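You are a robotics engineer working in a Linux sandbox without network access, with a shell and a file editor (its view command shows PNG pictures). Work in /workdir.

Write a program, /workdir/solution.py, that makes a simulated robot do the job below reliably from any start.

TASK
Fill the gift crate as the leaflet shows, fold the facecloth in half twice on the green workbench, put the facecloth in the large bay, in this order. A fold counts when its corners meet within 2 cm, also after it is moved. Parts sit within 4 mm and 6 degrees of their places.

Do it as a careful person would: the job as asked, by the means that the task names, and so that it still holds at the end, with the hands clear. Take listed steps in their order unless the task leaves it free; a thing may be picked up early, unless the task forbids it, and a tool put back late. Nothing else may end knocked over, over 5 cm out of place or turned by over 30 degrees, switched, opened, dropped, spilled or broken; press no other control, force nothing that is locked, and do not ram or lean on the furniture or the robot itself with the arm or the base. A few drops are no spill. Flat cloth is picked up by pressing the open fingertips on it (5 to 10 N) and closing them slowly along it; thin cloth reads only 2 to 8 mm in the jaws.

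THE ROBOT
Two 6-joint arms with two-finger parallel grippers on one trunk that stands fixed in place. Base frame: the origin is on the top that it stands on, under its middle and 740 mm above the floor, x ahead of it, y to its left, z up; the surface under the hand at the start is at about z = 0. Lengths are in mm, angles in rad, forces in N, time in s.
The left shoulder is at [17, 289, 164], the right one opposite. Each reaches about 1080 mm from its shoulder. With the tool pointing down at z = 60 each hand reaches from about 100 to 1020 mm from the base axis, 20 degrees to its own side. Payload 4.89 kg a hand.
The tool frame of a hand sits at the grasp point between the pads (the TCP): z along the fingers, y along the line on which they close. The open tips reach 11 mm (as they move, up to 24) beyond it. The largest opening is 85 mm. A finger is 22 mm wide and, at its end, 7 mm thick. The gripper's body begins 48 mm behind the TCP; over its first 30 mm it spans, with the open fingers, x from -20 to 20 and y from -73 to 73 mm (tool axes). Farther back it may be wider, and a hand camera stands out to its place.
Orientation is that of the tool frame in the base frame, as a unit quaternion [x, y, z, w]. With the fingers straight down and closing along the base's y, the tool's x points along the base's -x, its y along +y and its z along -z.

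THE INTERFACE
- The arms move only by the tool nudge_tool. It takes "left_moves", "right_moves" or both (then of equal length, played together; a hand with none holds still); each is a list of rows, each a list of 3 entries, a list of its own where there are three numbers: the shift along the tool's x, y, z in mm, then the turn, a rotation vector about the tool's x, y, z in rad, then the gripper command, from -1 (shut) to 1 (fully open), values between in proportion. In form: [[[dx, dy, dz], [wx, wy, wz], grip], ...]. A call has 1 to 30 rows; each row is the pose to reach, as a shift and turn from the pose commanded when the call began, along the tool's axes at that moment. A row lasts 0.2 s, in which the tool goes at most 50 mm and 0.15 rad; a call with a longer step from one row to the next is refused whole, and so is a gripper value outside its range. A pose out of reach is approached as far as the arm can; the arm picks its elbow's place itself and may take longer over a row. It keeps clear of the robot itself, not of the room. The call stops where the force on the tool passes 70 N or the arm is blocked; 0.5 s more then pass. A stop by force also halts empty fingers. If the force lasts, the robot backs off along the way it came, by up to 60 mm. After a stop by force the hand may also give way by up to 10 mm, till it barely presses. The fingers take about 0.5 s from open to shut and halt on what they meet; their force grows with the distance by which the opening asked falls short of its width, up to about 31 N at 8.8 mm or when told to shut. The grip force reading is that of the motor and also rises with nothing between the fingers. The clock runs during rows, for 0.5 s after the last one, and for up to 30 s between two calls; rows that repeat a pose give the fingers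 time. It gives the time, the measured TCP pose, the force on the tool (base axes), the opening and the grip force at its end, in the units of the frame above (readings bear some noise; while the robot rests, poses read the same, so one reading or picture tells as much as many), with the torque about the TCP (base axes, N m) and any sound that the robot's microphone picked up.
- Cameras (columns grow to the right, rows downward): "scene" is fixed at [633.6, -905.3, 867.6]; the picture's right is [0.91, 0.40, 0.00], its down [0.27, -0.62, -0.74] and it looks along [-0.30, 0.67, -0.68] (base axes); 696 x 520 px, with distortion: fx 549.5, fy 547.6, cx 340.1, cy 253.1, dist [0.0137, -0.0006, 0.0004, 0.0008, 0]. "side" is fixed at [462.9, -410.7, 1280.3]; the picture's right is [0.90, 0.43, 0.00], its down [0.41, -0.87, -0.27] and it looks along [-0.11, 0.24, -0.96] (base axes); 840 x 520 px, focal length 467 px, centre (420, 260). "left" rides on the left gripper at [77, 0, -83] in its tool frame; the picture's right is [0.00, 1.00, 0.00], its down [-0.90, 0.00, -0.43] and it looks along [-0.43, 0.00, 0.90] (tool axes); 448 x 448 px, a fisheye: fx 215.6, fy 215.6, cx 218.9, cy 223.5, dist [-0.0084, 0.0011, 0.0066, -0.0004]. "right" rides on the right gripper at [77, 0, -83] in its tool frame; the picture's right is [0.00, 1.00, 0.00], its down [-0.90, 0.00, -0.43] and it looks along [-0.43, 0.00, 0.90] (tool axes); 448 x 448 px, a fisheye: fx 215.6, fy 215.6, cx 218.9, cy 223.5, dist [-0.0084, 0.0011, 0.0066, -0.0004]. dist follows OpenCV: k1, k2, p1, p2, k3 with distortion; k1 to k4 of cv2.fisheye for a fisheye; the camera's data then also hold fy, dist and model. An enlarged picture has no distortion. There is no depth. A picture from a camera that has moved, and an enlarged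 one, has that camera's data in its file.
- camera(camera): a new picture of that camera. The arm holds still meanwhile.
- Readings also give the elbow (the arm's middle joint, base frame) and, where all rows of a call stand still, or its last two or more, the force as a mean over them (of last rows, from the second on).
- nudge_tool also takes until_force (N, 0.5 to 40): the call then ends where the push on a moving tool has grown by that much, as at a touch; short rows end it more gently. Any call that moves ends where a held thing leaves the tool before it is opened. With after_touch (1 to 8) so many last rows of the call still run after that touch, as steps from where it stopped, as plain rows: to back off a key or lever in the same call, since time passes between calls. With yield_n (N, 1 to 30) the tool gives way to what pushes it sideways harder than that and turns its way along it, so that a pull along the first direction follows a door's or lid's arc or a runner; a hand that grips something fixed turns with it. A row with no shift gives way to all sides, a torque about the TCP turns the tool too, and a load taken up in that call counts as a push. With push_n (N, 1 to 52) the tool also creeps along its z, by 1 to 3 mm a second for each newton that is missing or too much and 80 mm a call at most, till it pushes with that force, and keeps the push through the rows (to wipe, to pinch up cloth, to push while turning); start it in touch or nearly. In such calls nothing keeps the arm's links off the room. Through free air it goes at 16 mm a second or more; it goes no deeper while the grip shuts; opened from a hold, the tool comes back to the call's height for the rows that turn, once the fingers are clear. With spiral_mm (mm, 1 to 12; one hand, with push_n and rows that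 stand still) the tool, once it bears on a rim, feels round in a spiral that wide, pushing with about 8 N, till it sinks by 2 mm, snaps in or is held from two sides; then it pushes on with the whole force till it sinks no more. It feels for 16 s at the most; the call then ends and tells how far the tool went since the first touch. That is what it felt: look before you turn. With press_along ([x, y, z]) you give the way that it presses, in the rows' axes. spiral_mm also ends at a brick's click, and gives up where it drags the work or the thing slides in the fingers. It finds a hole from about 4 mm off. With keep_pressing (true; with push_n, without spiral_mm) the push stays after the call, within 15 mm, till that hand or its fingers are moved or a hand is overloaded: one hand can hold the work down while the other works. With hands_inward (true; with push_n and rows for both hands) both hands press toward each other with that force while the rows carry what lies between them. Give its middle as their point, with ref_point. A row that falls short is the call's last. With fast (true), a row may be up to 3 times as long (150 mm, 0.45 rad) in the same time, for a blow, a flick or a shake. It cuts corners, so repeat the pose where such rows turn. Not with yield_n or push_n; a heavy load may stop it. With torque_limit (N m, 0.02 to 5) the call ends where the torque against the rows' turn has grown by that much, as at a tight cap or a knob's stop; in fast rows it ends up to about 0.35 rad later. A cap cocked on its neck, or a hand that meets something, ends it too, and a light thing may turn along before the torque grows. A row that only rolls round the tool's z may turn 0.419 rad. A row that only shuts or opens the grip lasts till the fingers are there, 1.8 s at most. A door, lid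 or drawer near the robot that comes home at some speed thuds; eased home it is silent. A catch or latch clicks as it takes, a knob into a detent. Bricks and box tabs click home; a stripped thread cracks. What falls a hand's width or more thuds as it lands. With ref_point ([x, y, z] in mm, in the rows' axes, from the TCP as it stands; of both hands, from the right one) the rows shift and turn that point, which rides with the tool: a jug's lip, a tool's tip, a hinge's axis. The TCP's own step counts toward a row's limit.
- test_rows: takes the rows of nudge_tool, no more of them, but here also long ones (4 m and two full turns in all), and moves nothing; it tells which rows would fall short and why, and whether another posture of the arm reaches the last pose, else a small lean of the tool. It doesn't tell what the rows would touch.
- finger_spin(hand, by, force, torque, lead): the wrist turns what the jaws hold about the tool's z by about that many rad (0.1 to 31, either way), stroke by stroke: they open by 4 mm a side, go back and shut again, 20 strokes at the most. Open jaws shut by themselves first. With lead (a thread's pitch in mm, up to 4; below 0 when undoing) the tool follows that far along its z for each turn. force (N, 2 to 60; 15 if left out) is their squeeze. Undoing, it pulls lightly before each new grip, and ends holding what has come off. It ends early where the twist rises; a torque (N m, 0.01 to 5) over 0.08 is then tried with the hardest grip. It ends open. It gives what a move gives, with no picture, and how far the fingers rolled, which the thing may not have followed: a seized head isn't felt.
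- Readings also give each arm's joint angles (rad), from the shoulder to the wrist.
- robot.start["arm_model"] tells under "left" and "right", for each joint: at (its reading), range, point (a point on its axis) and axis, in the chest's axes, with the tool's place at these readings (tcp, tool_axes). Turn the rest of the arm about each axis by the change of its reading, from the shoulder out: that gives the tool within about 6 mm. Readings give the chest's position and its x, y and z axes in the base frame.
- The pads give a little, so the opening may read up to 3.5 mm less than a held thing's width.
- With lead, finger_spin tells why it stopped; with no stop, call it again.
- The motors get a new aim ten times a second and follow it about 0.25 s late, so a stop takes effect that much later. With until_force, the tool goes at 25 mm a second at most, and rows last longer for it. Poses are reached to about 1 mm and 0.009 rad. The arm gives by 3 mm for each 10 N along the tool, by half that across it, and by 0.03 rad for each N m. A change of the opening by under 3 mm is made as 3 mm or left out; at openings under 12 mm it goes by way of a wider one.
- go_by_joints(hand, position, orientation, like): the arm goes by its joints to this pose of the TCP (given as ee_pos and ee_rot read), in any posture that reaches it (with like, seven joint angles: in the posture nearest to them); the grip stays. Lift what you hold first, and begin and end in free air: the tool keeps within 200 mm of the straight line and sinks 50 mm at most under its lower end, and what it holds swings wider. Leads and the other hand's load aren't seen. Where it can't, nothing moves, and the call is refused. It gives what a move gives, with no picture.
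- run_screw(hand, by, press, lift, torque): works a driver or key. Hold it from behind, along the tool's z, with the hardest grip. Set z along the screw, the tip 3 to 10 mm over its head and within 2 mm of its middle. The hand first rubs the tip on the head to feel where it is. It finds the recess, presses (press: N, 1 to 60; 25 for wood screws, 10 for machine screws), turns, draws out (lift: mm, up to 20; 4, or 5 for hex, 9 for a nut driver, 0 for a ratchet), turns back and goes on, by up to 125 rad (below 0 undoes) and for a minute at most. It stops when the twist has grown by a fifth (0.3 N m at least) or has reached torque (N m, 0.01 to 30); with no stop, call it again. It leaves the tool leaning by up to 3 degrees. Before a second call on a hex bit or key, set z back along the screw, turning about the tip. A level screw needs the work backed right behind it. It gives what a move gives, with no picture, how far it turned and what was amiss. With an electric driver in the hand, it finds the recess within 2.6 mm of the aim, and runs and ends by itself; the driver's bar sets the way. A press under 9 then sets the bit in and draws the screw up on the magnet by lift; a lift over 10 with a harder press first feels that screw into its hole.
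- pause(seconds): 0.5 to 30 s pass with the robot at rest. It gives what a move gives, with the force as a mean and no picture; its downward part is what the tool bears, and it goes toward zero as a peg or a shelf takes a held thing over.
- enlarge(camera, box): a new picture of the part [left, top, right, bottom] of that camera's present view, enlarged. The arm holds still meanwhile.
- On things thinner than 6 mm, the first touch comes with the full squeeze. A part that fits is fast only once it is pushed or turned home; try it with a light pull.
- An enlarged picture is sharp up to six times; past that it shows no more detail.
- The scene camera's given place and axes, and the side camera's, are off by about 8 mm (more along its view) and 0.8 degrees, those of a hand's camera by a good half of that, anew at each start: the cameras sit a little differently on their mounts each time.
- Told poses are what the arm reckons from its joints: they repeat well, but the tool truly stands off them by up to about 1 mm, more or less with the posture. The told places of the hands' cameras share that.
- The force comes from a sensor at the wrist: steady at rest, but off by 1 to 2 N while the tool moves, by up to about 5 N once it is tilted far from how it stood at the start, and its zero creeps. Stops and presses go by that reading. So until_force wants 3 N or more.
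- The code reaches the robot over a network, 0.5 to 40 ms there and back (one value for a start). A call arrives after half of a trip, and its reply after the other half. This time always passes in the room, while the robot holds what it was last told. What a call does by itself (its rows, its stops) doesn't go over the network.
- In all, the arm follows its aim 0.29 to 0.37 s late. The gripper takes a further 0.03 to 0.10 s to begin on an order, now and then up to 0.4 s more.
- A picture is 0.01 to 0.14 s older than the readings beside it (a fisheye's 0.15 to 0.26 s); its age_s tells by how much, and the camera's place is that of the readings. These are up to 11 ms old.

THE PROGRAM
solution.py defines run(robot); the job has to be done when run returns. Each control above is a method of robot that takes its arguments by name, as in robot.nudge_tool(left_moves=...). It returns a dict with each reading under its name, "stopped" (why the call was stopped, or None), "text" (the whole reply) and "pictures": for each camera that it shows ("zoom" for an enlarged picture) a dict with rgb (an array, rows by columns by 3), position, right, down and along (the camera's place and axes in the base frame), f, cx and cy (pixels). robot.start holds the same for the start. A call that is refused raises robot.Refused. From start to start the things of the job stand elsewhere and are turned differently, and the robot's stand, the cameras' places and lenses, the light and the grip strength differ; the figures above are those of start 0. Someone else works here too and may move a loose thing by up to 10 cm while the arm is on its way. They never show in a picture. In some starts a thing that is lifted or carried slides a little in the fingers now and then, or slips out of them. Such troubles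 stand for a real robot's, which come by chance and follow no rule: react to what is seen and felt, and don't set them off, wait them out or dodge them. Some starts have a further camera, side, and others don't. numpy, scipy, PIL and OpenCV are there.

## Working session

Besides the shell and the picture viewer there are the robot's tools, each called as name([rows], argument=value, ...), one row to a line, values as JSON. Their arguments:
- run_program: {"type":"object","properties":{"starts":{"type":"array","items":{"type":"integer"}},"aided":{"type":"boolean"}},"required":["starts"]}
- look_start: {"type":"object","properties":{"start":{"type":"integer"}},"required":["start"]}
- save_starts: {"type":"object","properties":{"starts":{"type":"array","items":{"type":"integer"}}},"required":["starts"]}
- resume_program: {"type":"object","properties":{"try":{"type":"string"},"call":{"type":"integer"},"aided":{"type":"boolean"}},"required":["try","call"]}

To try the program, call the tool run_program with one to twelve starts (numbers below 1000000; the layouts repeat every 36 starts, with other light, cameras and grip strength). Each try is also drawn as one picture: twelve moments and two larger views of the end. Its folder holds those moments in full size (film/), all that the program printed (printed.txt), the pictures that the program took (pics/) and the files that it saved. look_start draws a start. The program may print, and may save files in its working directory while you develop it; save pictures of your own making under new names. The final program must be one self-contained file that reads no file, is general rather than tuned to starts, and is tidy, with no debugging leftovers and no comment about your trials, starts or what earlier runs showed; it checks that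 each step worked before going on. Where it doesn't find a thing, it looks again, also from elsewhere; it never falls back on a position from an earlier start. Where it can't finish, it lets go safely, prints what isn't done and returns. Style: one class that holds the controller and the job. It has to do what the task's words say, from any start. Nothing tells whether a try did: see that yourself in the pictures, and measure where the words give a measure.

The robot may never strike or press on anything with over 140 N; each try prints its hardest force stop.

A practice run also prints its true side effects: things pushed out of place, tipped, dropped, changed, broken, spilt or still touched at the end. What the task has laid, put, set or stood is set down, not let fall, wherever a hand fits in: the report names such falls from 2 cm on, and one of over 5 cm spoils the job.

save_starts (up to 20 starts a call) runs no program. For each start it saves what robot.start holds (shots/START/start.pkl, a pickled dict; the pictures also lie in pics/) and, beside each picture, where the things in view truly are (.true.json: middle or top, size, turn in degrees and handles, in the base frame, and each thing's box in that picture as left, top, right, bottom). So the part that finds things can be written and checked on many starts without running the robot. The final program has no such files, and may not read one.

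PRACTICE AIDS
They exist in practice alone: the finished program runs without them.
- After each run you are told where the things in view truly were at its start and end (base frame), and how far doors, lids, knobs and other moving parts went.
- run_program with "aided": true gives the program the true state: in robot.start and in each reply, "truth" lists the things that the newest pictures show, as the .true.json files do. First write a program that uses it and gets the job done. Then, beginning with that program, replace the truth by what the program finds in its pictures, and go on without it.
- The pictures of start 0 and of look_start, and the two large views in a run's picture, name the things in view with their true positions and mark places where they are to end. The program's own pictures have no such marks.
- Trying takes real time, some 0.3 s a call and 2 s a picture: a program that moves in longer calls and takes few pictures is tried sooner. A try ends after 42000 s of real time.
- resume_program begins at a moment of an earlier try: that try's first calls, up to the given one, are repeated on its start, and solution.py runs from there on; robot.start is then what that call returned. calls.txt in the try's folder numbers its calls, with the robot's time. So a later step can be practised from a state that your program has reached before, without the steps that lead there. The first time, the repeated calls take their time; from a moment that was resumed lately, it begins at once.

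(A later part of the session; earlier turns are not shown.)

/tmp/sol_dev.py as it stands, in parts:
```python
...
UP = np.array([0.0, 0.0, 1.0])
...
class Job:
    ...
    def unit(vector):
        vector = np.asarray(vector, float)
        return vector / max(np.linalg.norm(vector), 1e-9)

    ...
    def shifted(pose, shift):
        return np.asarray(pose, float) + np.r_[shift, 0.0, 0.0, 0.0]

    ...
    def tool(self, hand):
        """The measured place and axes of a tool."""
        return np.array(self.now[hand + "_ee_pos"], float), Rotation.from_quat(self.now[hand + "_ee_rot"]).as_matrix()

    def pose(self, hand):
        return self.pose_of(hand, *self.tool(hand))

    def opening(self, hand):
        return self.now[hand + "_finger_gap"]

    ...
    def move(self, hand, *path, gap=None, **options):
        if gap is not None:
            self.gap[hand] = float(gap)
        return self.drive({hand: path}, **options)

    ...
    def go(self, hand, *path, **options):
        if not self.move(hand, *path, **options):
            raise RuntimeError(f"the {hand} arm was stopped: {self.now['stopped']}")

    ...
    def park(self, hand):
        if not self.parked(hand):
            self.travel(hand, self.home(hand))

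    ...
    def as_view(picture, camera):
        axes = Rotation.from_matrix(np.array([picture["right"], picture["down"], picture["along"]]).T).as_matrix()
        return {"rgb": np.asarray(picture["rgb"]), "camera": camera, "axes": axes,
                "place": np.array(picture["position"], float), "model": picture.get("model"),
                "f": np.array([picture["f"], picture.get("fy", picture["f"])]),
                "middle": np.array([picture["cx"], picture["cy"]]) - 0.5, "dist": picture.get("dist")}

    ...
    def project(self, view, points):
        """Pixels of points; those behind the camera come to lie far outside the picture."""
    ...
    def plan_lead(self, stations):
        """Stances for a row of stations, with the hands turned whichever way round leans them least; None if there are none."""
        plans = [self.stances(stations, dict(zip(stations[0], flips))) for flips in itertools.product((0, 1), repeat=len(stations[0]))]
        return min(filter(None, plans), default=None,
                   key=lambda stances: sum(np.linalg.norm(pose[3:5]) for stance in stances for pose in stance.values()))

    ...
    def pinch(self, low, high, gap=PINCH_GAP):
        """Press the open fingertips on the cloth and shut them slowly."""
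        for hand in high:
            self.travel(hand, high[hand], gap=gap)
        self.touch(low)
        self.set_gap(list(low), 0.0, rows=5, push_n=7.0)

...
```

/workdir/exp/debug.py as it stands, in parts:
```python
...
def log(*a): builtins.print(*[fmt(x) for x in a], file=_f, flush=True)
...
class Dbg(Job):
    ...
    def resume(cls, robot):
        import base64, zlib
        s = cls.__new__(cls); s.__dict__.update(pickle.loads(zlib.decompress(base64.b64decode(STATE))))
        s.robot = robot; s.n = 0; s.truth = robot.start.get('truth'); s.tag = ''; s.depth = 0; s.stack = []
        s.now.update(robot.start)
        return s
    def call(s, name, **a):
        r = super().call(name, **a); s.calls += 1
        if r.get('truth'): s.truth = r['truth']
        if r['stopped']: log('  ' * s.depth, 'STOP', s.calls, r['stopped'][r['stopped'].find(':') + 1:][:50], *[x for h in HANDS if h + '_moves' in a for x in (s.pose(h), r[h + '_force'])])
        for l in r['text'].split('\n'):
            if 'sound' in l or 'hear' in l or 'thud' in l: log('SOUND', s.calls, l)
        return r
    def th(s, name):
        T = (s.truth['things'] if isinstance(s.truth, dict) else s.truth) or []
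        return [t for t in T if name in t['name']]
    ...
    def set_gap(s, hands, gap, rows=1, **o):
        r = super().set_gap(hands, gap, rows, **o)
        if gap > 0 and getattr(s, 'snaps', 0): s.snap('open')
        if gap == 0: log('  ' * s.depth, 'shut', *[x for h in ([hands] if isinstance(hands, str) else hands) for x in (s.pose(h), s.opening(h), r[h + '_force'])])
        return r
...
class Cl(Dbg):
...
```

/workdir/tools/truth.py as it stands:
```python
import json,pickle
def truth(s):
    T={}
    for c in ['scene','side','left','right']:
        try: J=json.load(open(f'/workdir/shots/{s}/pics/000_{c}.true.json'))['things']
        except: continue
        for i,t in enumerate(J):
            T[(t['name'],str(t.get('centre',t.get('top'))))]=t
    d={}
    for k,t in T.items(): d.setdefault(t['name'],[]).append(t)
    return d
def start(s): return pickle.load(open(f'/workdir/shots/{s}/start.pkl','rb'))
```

```bash
cd /workdir; cat parts/10_motion.py; cat parts/20_camera.py
```

```text
    # ------------------------------------------------------------------ geometry

    @staticmethod
    def turn(vector):
        return Rotation.from_rotvec(vector).as_matrix()

    @staticmethod
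    def unit(vector):
        vector = np.asarray(vector, float)
        return vector / max(np.linalg.norm(vector), 1e-9)

    @staticmethod
    def heading(angle):
        return np.array([np.cos(angle), np.sin(angle), 0.0])

    @staticmethod
    def bearing(vector):
        return float(np.arctan2(vector[1], vector[0]))

    @staticmethod
    def wrap(angle, near=0.0, period=2 * np.pi):
        return near + (angle - near + period / 2) % period - period / 2

    @staticmethod
    def at(point, z=None, yaw=0.0, lean=(0.0, 0.0)):
        """A pose at this point, or over it at the height z."""
        return np.array([point[0], point[1], point[2] if z is None else z, lean[0], lean[1], yaw], float)

    @staticmethod
    def shifted(pose, shift):
        return np.asarray(pose, float) + np.r_[shift, 0.0, 0.0, 0.0]

    def near(self, pose, other):
        """The same pose with its yaw changed by whole turns to that of another."""
        return self.at(pose, None, self.wrap(pose[5], other[5]), pose[3:5])

    def lean_to(self, way, angle):
        """The lean that swings the fingertips towards a level direction."""
        return (np.cross(self.unit([way[0], way[1], 0.0]), UP) * angle)[:2]

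    def axes(self, pose):
        return self.turn([pose[3], pose[4], 0.0]) @ self.turn([0.0, 0.0, pose[5]]) @ TOOL_DOWN

    def pose_of(self, hand, point, axes):
        """The pose with these tool axes, its yaw in the range that the wrist has there."""
        swing = np.cross(-UP, axes[:, 2])
        lean = self.unit(swing) * np.arctan2(np.linalg.norm(swing), -axes[2, 2])
        yaw = self.bearing((self.turn(-lean) @ axes @ TOOL_DOWN)[:, 0])
        return self.unwound(hand, self.at(point, None, yaw, lean))

    # ------------------------------------------------------------------ the arms' shape

    @staticmethod
    def other(hand):
        return HANDS[1 - HANDS.index(hand)]

    @staticmethod
    def base(hand):
        return np.array([60.0, 420.0 if hand == "left" else -420.0, 164.0])

    def outward(self, hand, point):
        """The heading of the arm that holds its tool upright at this point."""
        way = np.asarray(point[:2]) - self.base(hand)[:2]
        aside = np.arcsin(134.0 / max(np.linalg.norm(way), 134.0))
        return self.bearing(way) + (aside if hand == "left" else -aside)

    def twist(self, hand, pose):
        """How far the wrist is rolled from the middle of its range, in the sense of the yaw."""
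        axes = self.axes(pose)
        cross = np.cross(axes[:, 2], np.cross(UP, self.heading(self.outward(hand, pose[:3] - 242.0 * axes[:, 2]))))
        return -np.arctan2(cross @ axes[:, 1], -cross @ axes[:, 0])

    def unwound(self, hand, pose):
        """The same pose with its yaw changed by whole turns into the range of the wrist."""
        twist = self.twist(hand, pose)
        return self.at(pose, None, self.wrap(pose[5] - twist, self.outward(hand, pose)) + twist, pose[3:5])

    def posture(self, hand, pose):
        """Joint angles and link capsules of the elbow-up arm at a pose; None if out of reach."""
        side = 1.0 if hand == "right" else -1.0
        axes, base = self.axes(pose), self.base(hand)
        wrist = pose[:3] - 242.0 * axes[:, 2]
        if np.linalg.norm((wrist - base)[:2]) < 150.0:
            return None
        heading = self.outward(hand, wrist)
        ahead = self.heading(heading)
        inward = side * np.cross(UP, ahead)
        cross = side * np.cross(axes[:, 2], inward)
        if np.linalg.norm(cross) < 0.25:
            return None
        cross = self.unit(cross)
        knuckle = wrist - 100.0 * cross
        forearm_end = knuckle - 127.0 * inward
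        out, rise = (forearm_end - base) @ ahead, forearm_end[2] - base[2]
        span = np.hypot(out, rise)
        if not 170.0 < span < 795.0:
            return None
        shoulder_lean = np.arctan2(out, rise) - np.arccos((425.0**2 + span**2 - 392.0**2) / (850.0 * span))
        elbow_bend = np.pi - np.arccos((425.0**2 + 392.0**2 - span**2) / (850.0 * 392.0))
        pitch = shoulder_lean + elbow_bend - np.arctan2(cross @ ahead, cross[2]) + np.pi / 2
        bend = np.arccos(np.clip(axes[:, 2] @ inward, -1.0, 1.0))
        roll = side * np.arctan2(cross @ axes[:, 1], -cross @ axes[:, 0])
        joints = np.array([side * heading, shoulder_lean, 0.0, elbow_bend, pitch, bend, roll])
        limits = np.array(self.start["arm_model"][hand]["range"])
        if np.any((joints < limits[:, 0] + 0.03)[[0, 1, 3, 4, 5, 6]] | (joints > limits[:, 1] - 0.03)[[0, 1, 3, 4, 5, 6]]):
            return None
        shoulder = base + 138.0 * inward
        elbow = shoulder + 425.0 * (np.sin(shoulder_lean) * ahead + np.cos(shoulder_lean) * UP)
        camera = pose[:3] + axes @ [80.0, 0.0, -98.0]
        links = [(shoulder, elbow, 52.0), (shoulder + 20.0 * inward, base, 62.0), (elbow + 9.0 * inward, elbow - 111.0 * inward, 57.0),
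                 (elbow - 131.0 * inward, forearm_end, 41.0), (forearm_end - 20.0 * inward, knuckle + 5.0 * inward, 43.0),
                 (knuckle - 10.0 * cross, wrist + 10.0 * cross, 43.0), (wrist - 20.0 * axes[:, 2], pose[:3] - 115.0 * axes[:, 2], 42.0),
                 (camera, pose[:3] - 125.0 * axes[:, 2], 26.0)]
        return {"joints": joints, "links": links}

    @staticmethod
    def tip_reach(gap):
        """How far the fingertips stand beyond the TCP."""
        return float(np.interp(gap, [0, 20, 43, 60, 75, 85], [24.0, 24.0, 22.0, 19.0, 15.0, 11.0]))

    def hand_boxes(self, gap):
        """The gripper as boxes (middle, half size) in the tool frame."""
        tip, half = self.tip_reach(gap), gap / 2
        boxes = [((0.0, 0.0, -70.0), (20.0, 62.0 + 0.13 * gap, 22.0))]
        for side in (-1.0, 1.0):
            boxes.append(((0.0, side * (half + 3.75), tip - 19.0), (11.0, 3.75, 19.0)))
            boxes.append(((0.0, side * (half + 10.0), tip - 38.0), (14.0, 10.0, 10.0)))
            boxes.append(((0.0, side * (half + 17.0), tip - 58.0), (19.0, 20.0, 10.0)))
        return boxes

    @staticmethod
    def link_distance(points, a, b):
        along = np.clip((points - a) @ (b - a) / ((b - a) @ (b - a)), 0.0, 1.0)
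        return np.linalg.norm(points - a - along[:, None] * (b - a), axis=1)

    def arm_spheres(self, hand, pose, gap, fingers=True):
        """An arm with its gripper as spheres: rows of middle and radius."""
        posture = self.posture(hand, pose)
        links = posture["links"] if posture else []
        spheres = [np.c_[np.linspace(a, b, 2 + int(np.linalg.norm(b - a) / 30)), np.full(2 + int(np.linalg.norm(b - a) / 30), radius)]
                   for a, b, radius in links]
        for y, z, radius in ((gap / 2, 10.0, 14.0), (gap / 2 + 8.0, -20.0, 18.0), (gap / 4 + 28.0, -55.0, 26.0), (20.0, -90.0, 34.0))[0 if fingers else 2:]:
            spheres.append(np.c_[pose[:3] + np.array([[0.0, y, z], [0.0, -y, z]]) @ self.axes(pose).T, [radius] * 2])
        return np.concatenate(spheres)

    @staticmethod
    def spheres_apart(first, second):
        return float((cdist(first[:, :3], second[:, :3]) - first[:, 3:] - second[:, 3]).min())

    def arms_apart(self, poses, gap=FULL_GAP, fingers=True):
        return self.spheres_apart(*(self.arm_spheres(hand, poses[hand], gap, fingers) for hand in HANDS))

    def clearance(self, hand, pose, gap=FULL_GAP, ignore=(), load=True, only_arm=False):
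        """The least distance of arm, gripper and load from the known things and the bench top."""
        posture = self.posture(hand, pose)
        if posture is None:
            return -1000.0
        axes = self.axes(pose)
        least = min(min(a[2], b[2]) - radius for a, b, radius in posture["links"])
        clouds = [cloud for name, cloud in self.obstacles.items() if name not in ignore]
        points = np.concatenate(clouds) if clouds else np.full((1, 3), 1e4)
        for a, b, radius in posture["links"]:
            least = min(least, self.link_distance(points[points[:, 2] > min(a[2], b[2]) - radius - 100.0], a, b)
                        .min(initial=1e4) - radius)
        if only_arm:
            return float(least)
        local = (points[np.linalg.norm(points - pose[:3], axis=1) < 260.0] - pose[:3]) @ axes
        boxes = self.hand_boxes(gap)
        if load and self.held[hand]:
            corners = self.corners(self.held[hand])
            boxes.append(((corners.max(axis=0) + corners.min(axis=0)) / 2, np.ptp(corners, axis=0) / 2))
        for middle, half in boxes:
            beyond = np.abs(local - middle) - half
            apart = np.linalg.norm(np.maximum(beyond, 0.0), axis=1) + np.minimum(beyond.max(axis=1), 0.0)
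            least = min(least, apart.min(initial=1e4))
            if middle[2] < -25.0:
                least = min(least, pose[2] + axes[2] @ middle - np.abs(axes[2]) @ half)
        return float(least)

    def way_clearance(self, hand, path, gap, floor=-np.inf):
        """The least clearance along a path, from the things and from the other arm; it ends early under the floor."""
        other, least = self.other(hand), np.inf
        spheres = self.arm_spheres(other, self.pose(other), self.gap[other])
        for a, b in zip(path, path[1:]):
            for pose in np.linspace(a, b, 2 + int(np.linalg.norm((b - a) * [1, 1, 1, 200, 200, 100]) / 30))[1:]:
                apart = self.spheres_apart(self.arm_spheres(hand, pose, gap), spheres)
                least = min(least, self.clearance(hand, pose, gap), apart - 18.0)
                if least <= floor:
                    return least
        return least

    def ways(self, hand, here, goal):
        """Paths from one pose to another: up, across and down at first, then by ever other detours."""
        top = max(here[2], goal[2])
        for pull, rise in sorted(itertools.product((0.0, 70.0, 140.0, -80.0), (0.0, 30.0, 70.0, 130.0, 210.0, 300.0)),
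                                 key=lambda way: abs(way[0]) + way[1]):
            ends = [self.at(pose, min(top + rise, max(top, 480.0)), pose[5], pose[3:5]) for pose in (here, goal)]
            middle = (ends[0] + ends[1]) / 2
            middle = self.shifted(middle, pull * self.unit((self.base(hand) - middle[:3]) * [1, 1, 0]))
            if min(here[2], goal[2]) > 230.0 and not pull and not rise:
                yield [here, goal]
            yield [here, ends[0], middle, ends[1], goal]
        chance = np.random.default_rng(0)
        for spread in np.linspace(60.0, 220.0, 250):
            vias = [self.shifted(pose, chance.uniform(-spread, spread, 3) + 60.0 * UP) for pose in (here, goal)]
            yield [here, *(self.at(via, max(via[2], 160.0), via[5], via[3:5]) for via in vias), goal]

    def plan_way(self, hand, goal, gap):
        """The first of the ways that keeps clear, or else the clearest, and its clearance."""
        here, best = self.pose(hand), (-np.inf, [goal])
        wanted = min(28.0, self.clearance(hand, here, gap), self.way_clearance(hand, [goal, goal], gap)) - 4.0
        for number, path in enumerate(self.ways(hand, here, goal)):
            least = self.way_clearance(hand, path, gap, best[0] + 1.0)
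            if least > best[0] + 1.0:
                best = (least, [pose for before, pose in zip(path, path[1:]) if np.abs(pose - before).max() > 1e-6] or [goal])
            if best[0] >= wanted or (number >= 24 and best[0] > 12.0):
                break
        return best

    # ------------------------------------------------------------------ moving

    def call(self, name, **arguments):
        reply = getattr(self.robot, name)(**arguments)
        self.now.update(reply)
        return reply

    def tool(self, hand):
        """The measured place and axes of a tool."""
        return np.array(self.now[hand + "_ee_pos"], float), Rotation.from_quat(self.now[hand + "_ee_rot"]).as_matrix()

    def pose(self, hand):
        return self.pose_of(hand, *self.tool(hand))

    def opening(self, hand):
        return self.now[hand + "_finger_gap"]

    def row(self, hand, shift=(0.0, 0.0, 0.0), turn=(0.0, 0.0, 0.0)):
        return [[float(v) for v in shift], [float(v) for v in turn], float(2.0 * self.gap[hand] / FULL_GAP - 1.0)]

    def drive(self, paths, step=46.0, **options):
        """Lead one or both hands through equally many poses. True if they got to the end."""
        paths = {hand: [np.asarray(pose, float) for pose in path] for hand, path in paths.items()}
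        last = {hand: self.pose(hand) for hand in paths}
        for _ in range(40):
            last = {hand: self.near(self.pose(hand), last[hand]) for hand in paths}
            origin = {hand: self.tool(hand) for hand in paths}
            rows = {hand: [] for hand in paths}
            first = next(iter(paths))
            while paths[first] and len(rows[first]) < 30:
                ways = {hand: path[0] - last[hand] for hand, path in paths.items()}
                count = max(1, int(np.ceil(max(max(np.linalg.norm(way[:3]) / step,
                                                   (np.linalg.norm(way[3:5]) + abs(way[5])) / min(0.135, step / 110))
                                               for way in ways.values()))))
                for hand, (place, axes) in origin.items():
                    last[hand] = last[hand] + ways[hand] / count
                    turn = Rotation.from_matrix(axes.T @ self.axes(last[hand])).as_rotvec()
                    rows[hand].append(self.row(hand, axes.T @ (last[hand][:3] - place), turn))
                    if count == 1:
                        paths[hand].pop(0)
                if max(np.linalg.norm(made[-1][1]) for made in rows.values()) > 2.3:
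                    break
            if self.call("nudge_tool", **{hand + "_moves": made for hand, made in rows.items()}, **options)["stopped"]:
                return False
            if any(np.linalg.norm(self.tool(hand)[0] - last[hand][:3]) > 12.0 for hand in paths):
                self.now["stopped"] = "it cannot get there"
                return False
            if not paths[first]:
                return True
        return False

    def move(self, hand, *path, gap=None, **options):
        if gap is not None:
            self.gap[hand] = float(gap)
        return self.drive({hand: path}, **options)

    def set_gap(self, hands, gap, rows=1, **options):
        """Open or shut one or both grippers where they stand; more rows make it slower."""
        moves = {}
        for hand in [hands] if isinstance(hands, str) else hands:
            moves[hand + "_moves"] = []
            for between in np.linspace(self.gap[hand], gap, rows + 1)[1:]:
                self.gap[hand] = float(between)
                moves[hand + "_moves"].append(self.row(hand))
        return self.call("nudge_tool", **moves, **options)

    def go(self, hand, *path, **options):
        if not self.move(hand, *path, **options):
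            raise RuntimeError(f"the {hand} arm was stopped: {self.now['stopped']}")

    def go_exactly(self, hand, goal, **options):
        for _ in range(3):
            self.go(hand, goal, **options)
            if np.abs((self.pose(hand) - goal) * [1, 1, 0.5, 60, 60, 120]).max() < 0.15:
                break

    def travel(self, hand, goal, gap=None):
        """Go to a pose by a way that keeps clear of everything known; an empty other hand makes room."""
        goal = self.unwound(hand, goal)
        widest = max(self.gap[hand], gap or 0.0)
        least, path = self.plan_way(hand, goal, widest)
        if least < 10.0 and not self.held[self.other(hand)] and not self.parked(self.other(hand)) and not self.parked(hand, goal):
            self.park(self.other(hand))
            least, path = self.plan_way(hand, goal, widest)
        if least < -4.0:
            raise RuntimeError(f"no clear way for the {hand} arm")
        self.go(hand, *path, gap=gap, step=36.0 if self.held[hand] else 46.0)

    def home(self, hand):
        """A pose out of the way: as far to the arm's own side as the things there allow."""
        side = 1.0 if hand == "left" else -1.0
        poses = [self.at(self.base(hand) + 430.0 * self.heading(-side * angle), 420.0) for angle in (-0.1, 0.1, 0.3, 0.5, 0.7)]
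        return max(poses, key=lambda pose: min(self.clearance(hand, pose, only_arm=True), 35.0))

    def parked(self, hand, pose=None):
        return np.linalg.norm((self.pose(hand) if pose is None else pose)[:3] - self.home(hand)[:3]) < 30.0

    def park(self, hand):
        if not self.parked(hand):
            self.travel(hand, self.home(hand))

    def right_arms(self):
        """Bring an arm that stands in another posture into the one with the elbow up."""
        for hand in HANDS:
            posture = self.posture(hand, self.pose(hand))
            if posture is None or np.abs(posture["joints"] - self.now[hand + "_joint angles"]).max() > 0.4:
                self.call("go_by_joints", hand=hand, position=self.home(hand)[:3].tolist(), orientation=[0, 1, 0, 0],
                          like=self.posture(hand, self.home(hand))["joints"].tolist())

    # ------------------------------------------------------------------ cameras

    def lens_in_tool(self, hand):
        """The told place and axes of a hand's camera in its tool frame."""
        place, axes = self.tool(hand)
        view = self.as_view(self.start["pictures"][hand], hand)
        return axes.T @ (view["place"] - place), axes.T @ view["axes"]

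    @staticmethod
    def as_view(picture, camera):
        axes = Rotation.from_matrix(np.array([picture["right"], picture["down"], picture["along"]]).T).as_matrix()
        return {"rgb": np.asarray(picture["rgb"]), "camera": camera, "axes": axes,
                "place": np.array(picture["position"], float), "model": picture.get("model"),
                "f": np.array([picture["f"], picture.get("fy", picture["f"])]),
                "middle": np.array([picture["cx"], picture["cy"]]) - 0.5, "dist": picture.get("dist")}

    def eye(self, view):
        """Place and axes of a view's camera, with what is known of its mount's error."""
        mount = self.mount.get(view["camera"], np.zeros(6))
        return view["place"] + view["axes"] @ mount[:3], view["axes"] @ self.turn(mount[3:])

    def project(self, view, points):
        """Pixels of points; those behind the camera come to lie far outside the picture."""
        place, axes = self.eye(view)
        local = (np.asarray(points, float) - place) @ axes
        depth = np.maximum(local[..., 2:], 1e-3)
        flat = local[..., :2] / depth
        if view["model"] == "fisheye":
            radius = np.maximum(np.linalg.norm(flat, axis=-1, keepdims=True), 1e-9)
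            angle = np.arctan(radius)
            flat = flat / radius * angle * np.polyval([*view["dist"][::-1], 1.0], angle**2)
        return np.clip(view["middle"] + view["f"] * flat, -1e4, 1e4)

    def rays(self, view, pixels):
        flat = (np.asarray(pixels, float) - view["middle"]) / view["f"]
        if view["model"] == "fisheye":
            radius = np.maximum(np.linalg.norm(flat, axis=-1, keepdims=True), 1e-9)
            angle = radius / np.polyval([*view["dist"][::-1], 1.0], radius**2)
            flat = flat / radius * np.tan(np.minimum(angle, 1.5))
        return np.concatenate([flat, np.ones_like(flat[..., :1])], axis=-1) @ self.eye(view)[1].T

    def on_level(self, view, pixels, z):
        """Where the rays of these pixels meet the level z."""
        place, rays = self.eye(view)[0], self.rays(view, pixels)
        return place + rays * ((z - place[2]) / np.minimum(rays[..., 2:], -1e-3))

    @staticmethod
    def sample(image, pixels, outside=0.0):
        """Bilinear values of an image at any array of pixels."""
        flat = np.asarray(pixels, np.float32).reshape(-1, 2)
        padded = np.zeros((-(-len(flat) // 1024) * 1024, 2), np.float32)
        padded[:len(flat)] = flat
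        values = cv2.remap(image, padded.reshape(-1, 1024, 2), None, cv2.INTER_LINEAR, borderValue=(outside,) * 4)
        return values.reshape((-1,) + image.shape[2:])[:len(flat)].reshape(np.shape(pixels)[:-1] + image.shape[2:])

    def look(self, hand, points=None, margin=0.0):
        """A picture of a hand's camera: the whole view, or enlarged to these points and a margin round them."""
        if points is None:
            view = self.as_view(self.call("camera", camera=hand)["pictures"][hand], hand)
        else:
            view = self.as_view(self.call("enlarge", camera=hand, box=self.box_round(hand, points, margin))
                                ["pictures"]["zoom"], hand)
        view["tool"], view["gap"] = self.tool(hand), self.opening(hand)
        return view

    def lens_view(self, hand, place, axes):
        """What is known of a hand camera's view, were the tool to stand there."""
        return dict(self.as_view(self.start["pictures"][hand], hand), place=place + axes @ self.lens[hand][0],
                    axes=axes @ self.lens[hand][1], tool=(place, axes), gap=self.gap[hand])

    def box_round(self, hand, points, margin):
        lens = self.lens_view(hand, *self.tool(hand))
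        place, axes = self.eye(lens)
        around = np.atleast_2d(points)[:, None, :] + margin * np.r_[np.eye(3), -np.eye(3)]
        local = (around.reshape(-1, 3) - place) @ axes
        flat = local[:, :2] / np.maximum(local[:, 2:], 1.0)
        half = np.clip(np.ptp(flat, axis=0).max() / 2, 0.14, 1.1)
        middle = np.clip((flat.min(axis=0) + flat.max(axis=0)) / 2, half - [1.3, 1.5], [1.3, 1.5] - half)
        corners = np.array([[*(middle + half * np.array(signs)), 1.0] for signs in itertools.product((-1, 1), repeat=2)])
        pixels = self.project(lens, place + corners @ axes.T)
        box = [pixels[:2, 0].max(), pixels[::2, 1].max(), pixels[2:, 0].min(), pixels[1::2, 1].min()]
        return [int(np.clip(round(value), 0, lens["rgb"].shape[0])) for value in box]

    def over(self, hand, point, height, yaw=0.0, pitch=0.0):
        """The pose with the camera this high over a point; a pitch turns the camera towards straight down."""
        pose = self.at(point, height, yaw, self.lean_to(-self.heading(yaw), pitch))
        return self.shifted(pose, -self.axes(pose) @ self.lens[hand][0])

    def vantage(self, hand, eyes, points, yaws=None, beside=()):
        """A pose with the camera at one of the eyes that sees the points and keeps clear, also of these poses of the other arm."""
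        points, best = np.atleast_2d(points), (-np.inf, None)
        for rank, eye in enumerate(np.asarray(eyes, float)):
            sight = self.unit(points.mean(axis=0) - eye)
            lean = self.lean_to(sight, np.arccos(-sight[2])) if yaws is None else (0.0, 0.0)
            for yaw in np.arange(0.0, 2 * np.pi, np.pi / 4) if yaws is None else yaws:
                pose = self.at(eye, None, yaw, lean)
                pose = self.unwound(hand, self.shifted(pose, -self.axes(pose) @ self.lens[hand][0]))
                room = self.clearance(hand, pose)
                if room > 5.0:
                    room = min([room] + [self.arms_apart({hand: pose, self.other(hand): other}) - 20.0 for other in beside])
                    seen = self.visible(self.lens_view(hand, pose[:3], self.axes(pose)), points).mean()
                    merit = min(room, 35.0) + 80.0 * seen - 2.0 * abs(pose[5] - self.pose(hand)[5]) - abs(self.twist(hand, pose)) - 3.0 * rank
                    if room > 5.0 and merit > best[0]:
                        best = (merit, pose)
        return best[1]

    def look_from(self, hand, eyes, points, margin, yaws=None):
        """An enlarged view of points from one of the eyes, as a list: empty if the hand can't get to any."""
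        pose = self.vantage(hand, eyes, points, yaws)
        if pose is None:
            return []
        try:
            self.travel(hand, pose, gap=FULL_GAP)
        except RuntimeError:
            return []
        return [self.look(hand, points, margin)]
```

resume_program(try="031_start8", call=79, aided=true)

```text
start 8: the program ran to its end; ended at 228 s after 16 calls; force stops 1, the hardest at 75 N; side effects: none; picture: runs/033_start8/film.png
truly, at the start (base frame, mm): pine gift crate middle [563.0, -36.0, 20.0], turned 83.0 degrees; long divider middle [550.0, -233.0, 26.0], turned 180.0 degrees; short divider middle [649.0, -290.0, 26.0], turned 90.0 degrees; short divider middle [583.0, -290.0, 26.0], turned 90.0 degrees; short divider middle [517.0, -290.0, 26.0], turned 90.0 degrees; short divider middle [451.0, -290.0, 26.0], turned 90.0 degrees; pink serum bottle middle [583.0, -492.0, 42.0], turned -23.0 degrees; teal toner flask middle [331.0, -470.0, 48.0], turned 88.0 degrees; orange sun lotion bottle middle [682.0, -504.0, 43.0], turned -155.0 degrees; purple night cream jar middle [719.0, -374.0, 28.0], turned -167.0 degrees; blue cleanser bottle middle [600.0, -360.0, 47.0], turned -180.0 degrees; facecloth middle [465.0, 332.0, 26.0], its own corners [[434.0, 271.0, 3.0], [517.0, 334.0, 3.0], [495.0, 487.0, 3.0], [417.0, 268.0, 3.0]], 30% lying open; green workbench top [350.0, 30.0, 0.0], turned 90.0 degrees; large bay top [590.0, -39.0, 5.0], turned 83.0 degrees; board of gift parts middle [550.0, -330.0, 8.0], turned 90.0 degrees; gift set leaflet middle [212.0, -115.0, 133.0], turned 86.0 degrees
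truly, at the end (base frame, mm): pine gift crate middle [563.0, -36.0, 20.0], turned 83.0 degrees; long divider middle [550.0, -233.0, 26.0], turned 180.0 degrees; short divider middle [649.0, -290.0, 26.0], turned 90.0 degrees; short divider middle [583.0, -290.0, 26.0], turned 90.0 degrees; short divider middle [517.0, -290.0, 26.0], turned 90.0 degrees; short divider middle [451.0, -290.0, 26.0], turned 90.0 degrees; pink serum bottle middle [583.0, -492.0, 42.0], turned -23.0 degrees; teal toner flask middle [331.0, -470.0, 48.0], turned 88.0 degrees; orange sun lotion bottle middle [682.0, -504.0, 43.0], turned -155.0 degrees; purple night cream jar middle [719.0, -374.0, 28.0], turned -167.0 degrees; blue cleanser bottle middle [600.0, -360.0, 47.0], turned -180.0 degrees; facecloth middle [457.0, 305.0, 3.0], its own corners [[573.0, 136.0, 3.0], [611.0, 424.0, 3.0], [339.0, 474.0, 3.0], [287.0, 185.0, 13.0]], 98% lying open; green workbench top [350.0, 30.0, 0.0], turned 90.0 degrees; large bay top [590.0, -39.0, 5.0], turned 83.0 degrees; gift set leaflet middle [212.0, -115.0, 133.0], turned 86.0 degrees; board of gift parts middle [550.0, -330.0, 8.0], turned 90.0 degrees
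```

```bash
cd /workdir; cat runs/033_start8/log.txt | cut -c1-260 | tail -40; cat runs/033_start8/calls.txt | tail -20 | cut -c1-250
```

```text
T [40.0, 24.0, 0.12, 15.0, 0.12]
 STOP 84  the force on the tool changed by as much as was a [294.5, 208.1, 25.5, -0.02, -0.12, 1.4] [0.5, -0.3, 2.5]
 STOP 86  the force on the tool passed its limit at 75 N (t [297.5, 207.4, 25.7, -0.03, -0.11, 1.4] [-0.6, -0.3, 3.5]
CLOTH snap c v0 call 87 t 216.7 [[574,138,3],[613,423,3],[345,483,3],[292,188,3]] 0.97 21.0
T c corner out 5 up 1 z 3 gap 32.8 f 4 vs pin 22
CLOTH snap c v0 call 89 t 222.0 [[572,137,3],[613,423,3],[342,480,3],[303,190,12]] 0.97 21.0
T c corner out 1 up 8 z 12 gap 1.6 f 4 vs pin 11
CLOTH snap up v0 call 91 t 223.7 [[572,137,3],[613,424,3],[339,476,3],[321,190,49]] 0.95 49.0
T up corner out 0 up 9 z 49 gap 1.6 f -0 vs pin -6
CLOTH snap open v0 call 94 t 227.1 [[573,136,3],[611,424,3],[339,473,3],[306,199,18]] 0.97 21.0
T open corner out 8 up 10 z 18 gap 34.5 f 4 vs pin 10
Traceback (most recent call last):
  File "solution.py", line 1998, in run
    p = s.pose('left'); s.go('left', s.shifted(p, 14 * UP - 22 * fw), s.shifted(p, 90 * UP - 26 * fw), step=16); side(s, 'off', tgt)
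                        ~~~~^^^^^^^^^^^^^^^^^^^^^^^^^^^^^^^^^^^^^^^^^^^^^^^^^^^^^^^^^^^^^^^^^^^^^^^^^^^^^^^^^^^
  File "solution.py", line 364, in go
    raise RuntimeError(f"the {hand} arm was stopped: {self.now['stopped']}")
RuntimeError: the left arm was stopped: it cannot get there

END 95 228.2
76 195.9 s nudge_tool
77 200.4 s nudge_tool
78 203.6 s nudge_tool
79 203.6 s enlarge
80 203.7 s camera
81 208.2 s nudge_tool
82 211.3 s nudge_tool
83 212.4 s nudge_tool
84 214.3 s nudge_tool
85 215.8 s nudge_tool
86 216.7 s nudge_tool
87 216.7 s enlarge
88 222.0 s nudge_tool
89 222.0 s enlarge
90 223.7 s nudge_tool
91 223.8 s enlarge
92 225.2 s nudge_tool
93 227.1 s nudge_tool
94 227.1 s enlarge
95 228.2 s nudge_tool
```

```bash
cd /workdir; ls runs/033_start8; cd tools; python3 sn.py 4 300 033_start8; cat ../runs/033_start8/printed.txt | head
```

```text
calls.txt
film
film.png
log.txt
pics
printed.txt
snap01_c.jpg
snap02_c.jpg
snap03_up.jpg
snap04_open.jpg
solution.py
```

View /workdir/runs/033_start8/film.png

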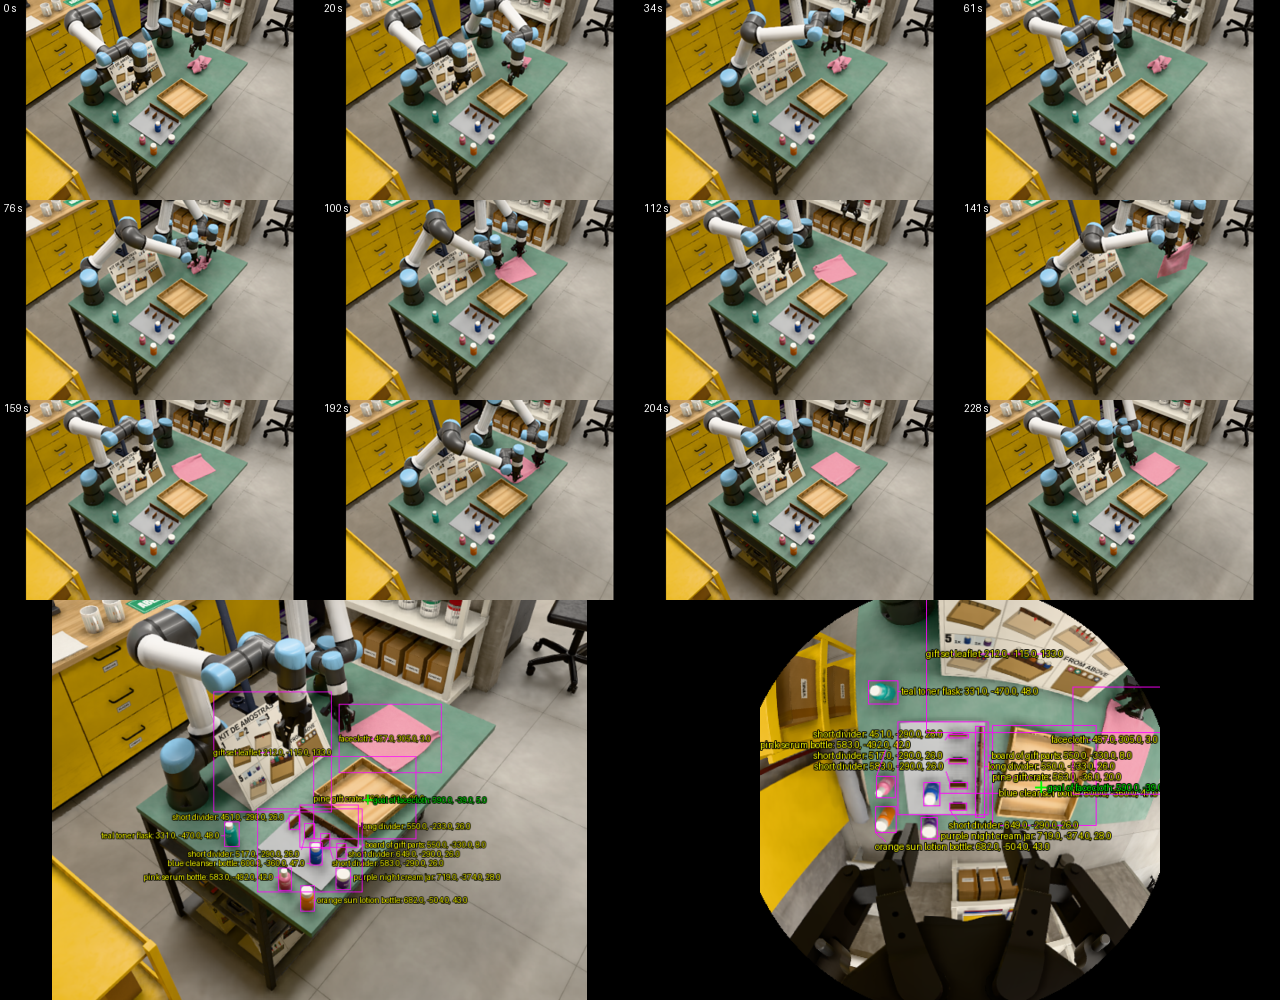

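View /workdir/view/a.png

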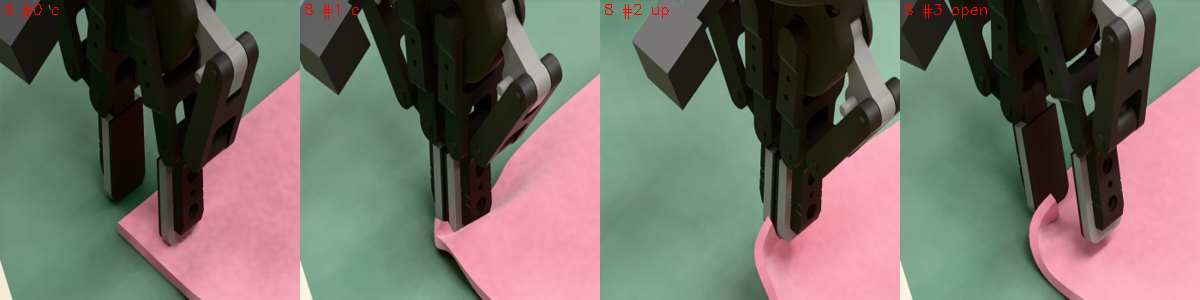

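```bash
cd /workdir; grep -h "passed its limit" runs/02*/log.txt runs/03*/log.txt | cut -c1-200 | head -20; cat tools/sum.py; cat tools/var.py; cat tools/res.py; ls runs/033_start8/pics runs/033_start8/film
```

```text
 STOP 86  the force on the tool passed its limit at 75 N (t [297.5, 207.4, 25.7, -0.03, -0.11, 1.4] [-0.6, -0.3, 3.5]
# sum.py runprefix : terse cloth summary
import sys,re,json,glob,itertools,numpy as np
for run in sorted(glob.glob('/workdir/runs/%s*'%sys.argv[1]),key=lambda r:int(r.split('start')[1].split('_')[0])):
    out=[run.split('start')[1]+':']; stage=None; a=float(sys.argv[2]) if len(sys.argv)>2 else 0; L=open(run+'/log.txt').read().split('\n'); order=None; areas=[]
    for i,l in enumerate(L):
        if l.startswith('LANE'): a=json.loads(re.findall(r'\[.*?\]',l)[1])[2]
        if l.startswith('STAGE'): stage=l.split()[1]
        if l.startswith('RECT') and stage in (None,'spread','flat'): out.append(l.split()[-1])
        if l.startswith('PRINT') or 'Error' in l and not l.startswith(' ') or 'MOVED' in l or l.startswith('SOUND'): out.append('!'+l[:70])
        if l.startswith('END'): out.append('t'+l.split()[2])
        if l.startswith('CLOTH see') and stage in ('strip','packet','bay'):
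            K=np.array(json.loads(re.search(r'\[\[.*\]\]',l).group(0)),float); al=np.array([np.cos(a),np.sin(a),0]); ac=np.array([-np.sin(a),np.cos(a),0])
            if stage=='bay': al,ac=np.array([1.,0,0]),np.array([0,1.,0])
            r=L[i+1] if L[i+1].startswith('RECT') else ''; sides=re.findall(r'\[[^\[\]]*\]',r)[-1:] ; sides=' '.join('%d'%x for x in json.loads(sides[0])) if sides else ''
            if stage=='strip':
                o=np.argsort(K@al); n=sorted(o[:2],key=lambda k:K[k,2]); f=sorted(o[2:],key=lambda k:K[k,2]); order=[n[0],n[1],f[1],f[0]]
                d=[K[n[1]]-K[n[0]],K[f[1]]-K[f[0]]]
                out.append('\n   strip near(%d,%d) far(%d,%d) [%s]'%(-d[0]@al,-d[0]@ac,-d[1]@al,-d[1]@ac,sides))
            else:
                o=order if order is not None else np.argsort(K[:,2]); D=K[o]-K[o[0]]
                out.append('| %s %s MAX %d [%s]'%(stage,' '.join('(%d,%d)'%(-d@al,-d@ac) for d in D[1:]),max(np.hypot(*(p-q)[:2]) for p,q in itertools.combinations(K,2)),sides))
    print(*out)
# var.py "start:k=v,k=v" ...  -> exp/state.py
import sys; sys.path.insert(0,'/workdir/tools')
from truth import truth
V=[]
for a in sys.argv[1:]:
    s,_,kv=a.partition(':'); c=truth(int(s)%36)['pine gift crate'][0]['centre']
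    V.append((c[0],c[1],{k:float(v) for k,v in (x.split('=') for x in kv.split(',') if x)}))
open('/workdir/exp/state.py','w').write('\nVARIANTS = %r\n'%V)
# res.py run statecall [resumecall]  -> exp/state.py
import sys,pickle,zlib,base64,os,numpy as np
sys.path.insert(0,'/workdir/tools')
from truth import start
run='/workdir/runs/'+sys.argv[1]; st=pickle.load(open(run+'/state%03d.pkl'%int(sys.argv[2]),'rb'))
s0=pickle.load(open(run+'/start.pkl','rb')) if os.path.exists(run+'/start.pkl') else start(int(run.split('start')[1].split('_')[0]))
st['start']={'arm_model':s0['arm_model'],'pictures':{h:dict(s0['pictures'][h],rgb=np.zeros((448,448,3),np.uint8)) for h in ('left','right')}}
st['calls']=int(sys.argv[-1])
open('/workdir/exp/state.py','w').write('\nSTATE = %r\n'%base64.b64encode(zlib.compress(pickle.dumps(st))).decode())
runs/033_start8/film:
00_0s.png
01_20s.png
02_34s.png
03_61s.png
04_76s.png
05_100s.png
06_112s.png
07_141s.png
08_159s.png
09_192s.png
10_204s.png
11_228s.png

runs/033_start8/pics:
104_zoom.json
104_zoom.png
105_scene.json
105_scene.png
113_zoom.json
113_zoom.png
115_zoom.json
115_zoom.png
117_zoom.json
117_zoom.png
120_zoom.json
120_zoom.png
```

```bash
cd /workdir
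python3 - <<'E'
p='/workdir/exp/debug.py'; t=open(p).read()
t=t.replace("        for l in r['text'].split('\\n'):\n","        for l in r['text'].split('\\n'):\n            if 'reach' in l and name == 'nudge_tool': log('SHORT', s.calls, l[:260], s.pose('left'), s.pose('right'))\n")
open(p,'w').write(t)
E
cat > exp/c14.py <<'E'

def side(s, tag, c, half=62):
    v = s.as_view(s.scene, 'scene'); p = s.project(v, c); r = half * v['f'][0] / np.linalg.norm(c - v['place'])
    r = s.call('enlarge', camera='scene', box=[int(p[0] - r), int(p[1] - r), int(p[0] + r), int(p[1] + r)]); s.k += 1
    cv2.imwrite('snap%02d_%s.jpg' % (s.k, tag), np.asarray(r['pictures']['zoom']['rgb'])[:, :, ::-1])
    k = np.array(s.th('facecloth')[0]['own_corners'], float)[s.ci]; p, A = s.tool('left'); t = p + A[:, 2] * 24
    log('T', tag, 'corner out %.0f side %.0f z %.0f | tip out %.0f side %.0f z %.0f gap %.1f f %.0f' % (-(k - s.K) @ s.fw, -(k - s.K) @ s.al, k[2], -(t - s.K) @ s.fw, -(t - s.K) @ s.al, t[2], s.opening('left'), s.now['left_force'][2]))

def trial(s, mode, gap, aside, inset, over, push):
    s.call('camera', camera='scene')
    K = np.array(s.th('facecloth')[0]['own_corners'], float) * [1, 1, 0]; s.ci = 2; s.K = K[2]
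    s.al = al = s.unit(K[3] - K[2]); s.fw = fw = np.cross(UP, al) * np.sign(np.cross(UP, al) @ (K[1] - K[2]))
    place = K[2] + (aside - 3) * al + (inset - 3) * fw + 3 * (al + fw); ridge, out = (al, -fw) if mode == 'x' else (fw, -al)
    st = s.plan_lead([{'left': (place + z * UP, ridge, np.zeros(2))} for z in (0.0, 70.0)]); low = st[0]['left']
    s.pinch(*st, gap=gap); tgt = place + 20 * UP; side(s, 'shut', tgt)
    s.go('left', s.shifted(low, 40 * UP + 5 * fw), s.shifted(low, 110 * UP + 40 * fw), step=18); side(s, 'up', tgt + 80 * UP + 40 * fw)
    back = -fw * 20 if mode == 'x' else 0 * fw
    s.go('left', s.shifted(low, 50 * UP + over * out), s.shifted(low, 26 * UP + over * out), s.shifted(low, 18 * UP + 0.35 * over * out), s.shifted(low, 9 * UP), step=10)
    s.move('left', s.shifted(low, -8 * UP), step=3.0, until_force=3.0); side(s, 'down', tgt)
    s.set_gap('left', gap + 4, rows=8, push_n=push); side(s, 'open', tgt)
    s.go('left', s.shifted(s.pose('left'), 70 * UP), step=20); side(s, 'off', tgt)

def run(robot):
    s = Cl.resume(robot); s.k = 0; s.snaps = False
    s.park('right')
    for v in VAR:
        log('T', str(v))
        try: trial(s, *v)
        except Exception: log(traceback.format_exc()); s.set_gap('left', 50); s.move('left', s.shifted(s.pose('left'), 70 * UP), step=20)
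    log('END', s.calls, s.now['time_s'])
VAR = [('x', 50., 23., 46., 16., 4.), ('l', 50., 46., 12., 16., 4.), ('x', 38., 23., 23., 0., 4.), ('l', 38., 23., 12., 0., 4.), ('x', 50., 23., 33., 8., 4.), ('x', 76., 23., 46., 0., 4.)]
E
python3 tools/res.py 031_start8 79; tools/build.sh c14 state; cat tools/build.sh; cat tools/sn.py
```

```text
1994 solution.py
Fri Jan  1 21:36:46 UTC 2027
#!/bin/bash
# build.sh [experiment [state]]  -> solution.py
cd /workdir
if [ -n "$1" ]; then cat $(ls parts/*.py | grep -v 99_run) exp/debug.py ${2:+exp/state.py} exp/$1.py > solution.py; else cat parts/*.py > solution.py; fi
python3 -m py_compile solution.py && wc -l solution.py; date
from dev import *
# sn.py ncols size run[:from:to] ...  snapshots and top views of cloth runs in time order
import os,re
n=int(sys.argv[1]); size=int(sys.argv[2]); rows=[]
for a in sys.argv[3:]:
    r,*rng=a.split(':'); run='/workdir/runs/'+r; j=job(0); ims=[]; k=0
    for l in open(run+'/log.txt'):
        if not l.startswith('CLOTH') or 'report' in l: continue
        w=l.split()
        if w[1]=='snap':
            k+=1; im=cv2.imread(sorted(glob.glob(run+'/snap*'))[k-1])
        else:
            v=pickle.load(open(run+'/v%03d.pkl'%int(re.search(r' v(\d+) ',l).group(1)),'rb')); j.mount=v['mount']; t=tr(v,'facecloth')[0]; K=np.array(t['own_corners']); c=np.array(t['centre'])
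            half=230 if t['lies_open']>0.28 or t['top_z']>60 else 130; g=np.linspace(half,-half,460)
            im=j.sample(bgr(v),j.project(v,np.stack(np.broadcast_arrays(c[0]+g[:,None],c[1]+g[None,:],6.0),-1)))
            for i,q in enumerate(K): p=(int(230+(c[1]-q[1])*230/half),int(230+(c[0]-q[0])*230/half)); cv2.circle(im,p,3,(255,0,0),-1); cv2.putText(im,str(i),p,0,.6,(0,0,0),2)
        im=cv2.resize(im,(size,size),interpolation=cv2.INTER_AREA); cv2.putText(im,'%s #%d %s'%(r.split('start')[1],len(ims),w[2] if w[1]=='snap' else w[1]),(3,14),0,.5,(0,0,255),1); ims.append(im)
    if len(rng)==1: ims=[ims[int(i)] for i in rng[0].split(',') if int(i)<len(ims)]
    elif rng: ims=ims[int(rng[0]):int(rng[1])]
    rows+=ims+[np.zeros((size,size,3),np.uint8)]*(-len(ims)%n)
montage(rows,n,'/workdir/view/a.png')
```

resume_program(try="031_start8", call=79, aided=true)

```text
start 8: the program ran to its end; ended at 346 s after 90 calls; force stops 0; side effects: none; picture: runs/034_start8/film.png
truly, at the start (base frame, mm): pine gift crate middle [563.0, -36.0, 20.0], turned 83.0 degrees; long divider middle [550.0, -233.0, 26.0], turned 180.0 degrees; short divider middle [649.0, -290.0, 26.0], turned 90.0 degrees; short divider middle [583.0, -290.0, 26.0], turned 90.0 degrees; short divider middle [517.0, -290.0, 26.0], turned 90.0 degrees; short divider middle [451.0, -290.0, 26.0], turned 90.0 degrees; pink serum bottle middle [583.0, -492.0, 42.0], turned -23.0 degrees; teal toner flask middle [331.0, -470.0, 48.0], turned 88.0 degrees; orange sun lotion bottle middle [682.0, -504.0, 43.0], turned -155.0 degrees; purple night cream jar middle [719.0, -374.0, 28.0], turned -167.0 degrees; blue cleanser bottle middle [600.0, -360.0, 47.0], turned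 -180.0 degrees; facecloth middle [465.0, 332.0, 26.0], its own corners [[434.0, 271.0, 3.0], [517.0, 334.0, 3.0], [495.0, 487.0, 3.0], [417.0, 268.0, 3.0]], 30% lying open; green workbench top [350.0, 30.0, 0.0], turned 90.0 degrees; large bay top [590.0, -39.0, 5.0], turned 83.0 degrees; board of gift parts middle [550.0, -330.0, 8.0], turned 90.0 degrees; gift set leaflet middle [212.0, -115.0, 133.0], turned 86.0 degrees
truly, at the end (base frame, mm): pine gift crate middle [563.0, -36.0, 20.0], turned 83.0 degrees; long divider middle [550.0, -233.0, 26.0], turned 180.0 degrees; short divider middle [649.0, -290.0, 26.0], turned 90.0 degrees; short divider middle [583.0, -290.0, 26.0], turned 90.0 degrees; short divider middle [517.0, -290.0, 26.0], turned 90.0 degrees; short divider middle [451.0, -290.0, 26.0], turned 90.0 degrees; pink serum bottle middle [583.0, -492.0, 42.0], turned -23.0 degrees; teal toner flask middle [331.0, -470.0, 48.0], turned 88.0 degrees; orange sun lotion bottle middle [682.0, -504.0, 43.0], turned -155.0 degrees; purple night cream jar middle [719.0, -374.0, 28.0], turned -167.0 degrees; blue cleanser bottle middle [600.0, -360.0, 47.0], turned -180.0 degrees; facecloth middle [413.0, 368.0, 7.0], its own corners [[543.0, 205.0, 3.0], [531.0, 503.0, 7.0], [292.0, 516.0, 3.0], [280.0, 306.0, 3.0]], 75% lying open; green workbench top [350.0, 30.0, 0.0], turned 90.0 degrees; large bay top [590.0, -39.0, 5.0], turned 83.0 degrees; board of gift parts middle [550.0, -330.0, 8.0], turned 90.0 degrees
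```

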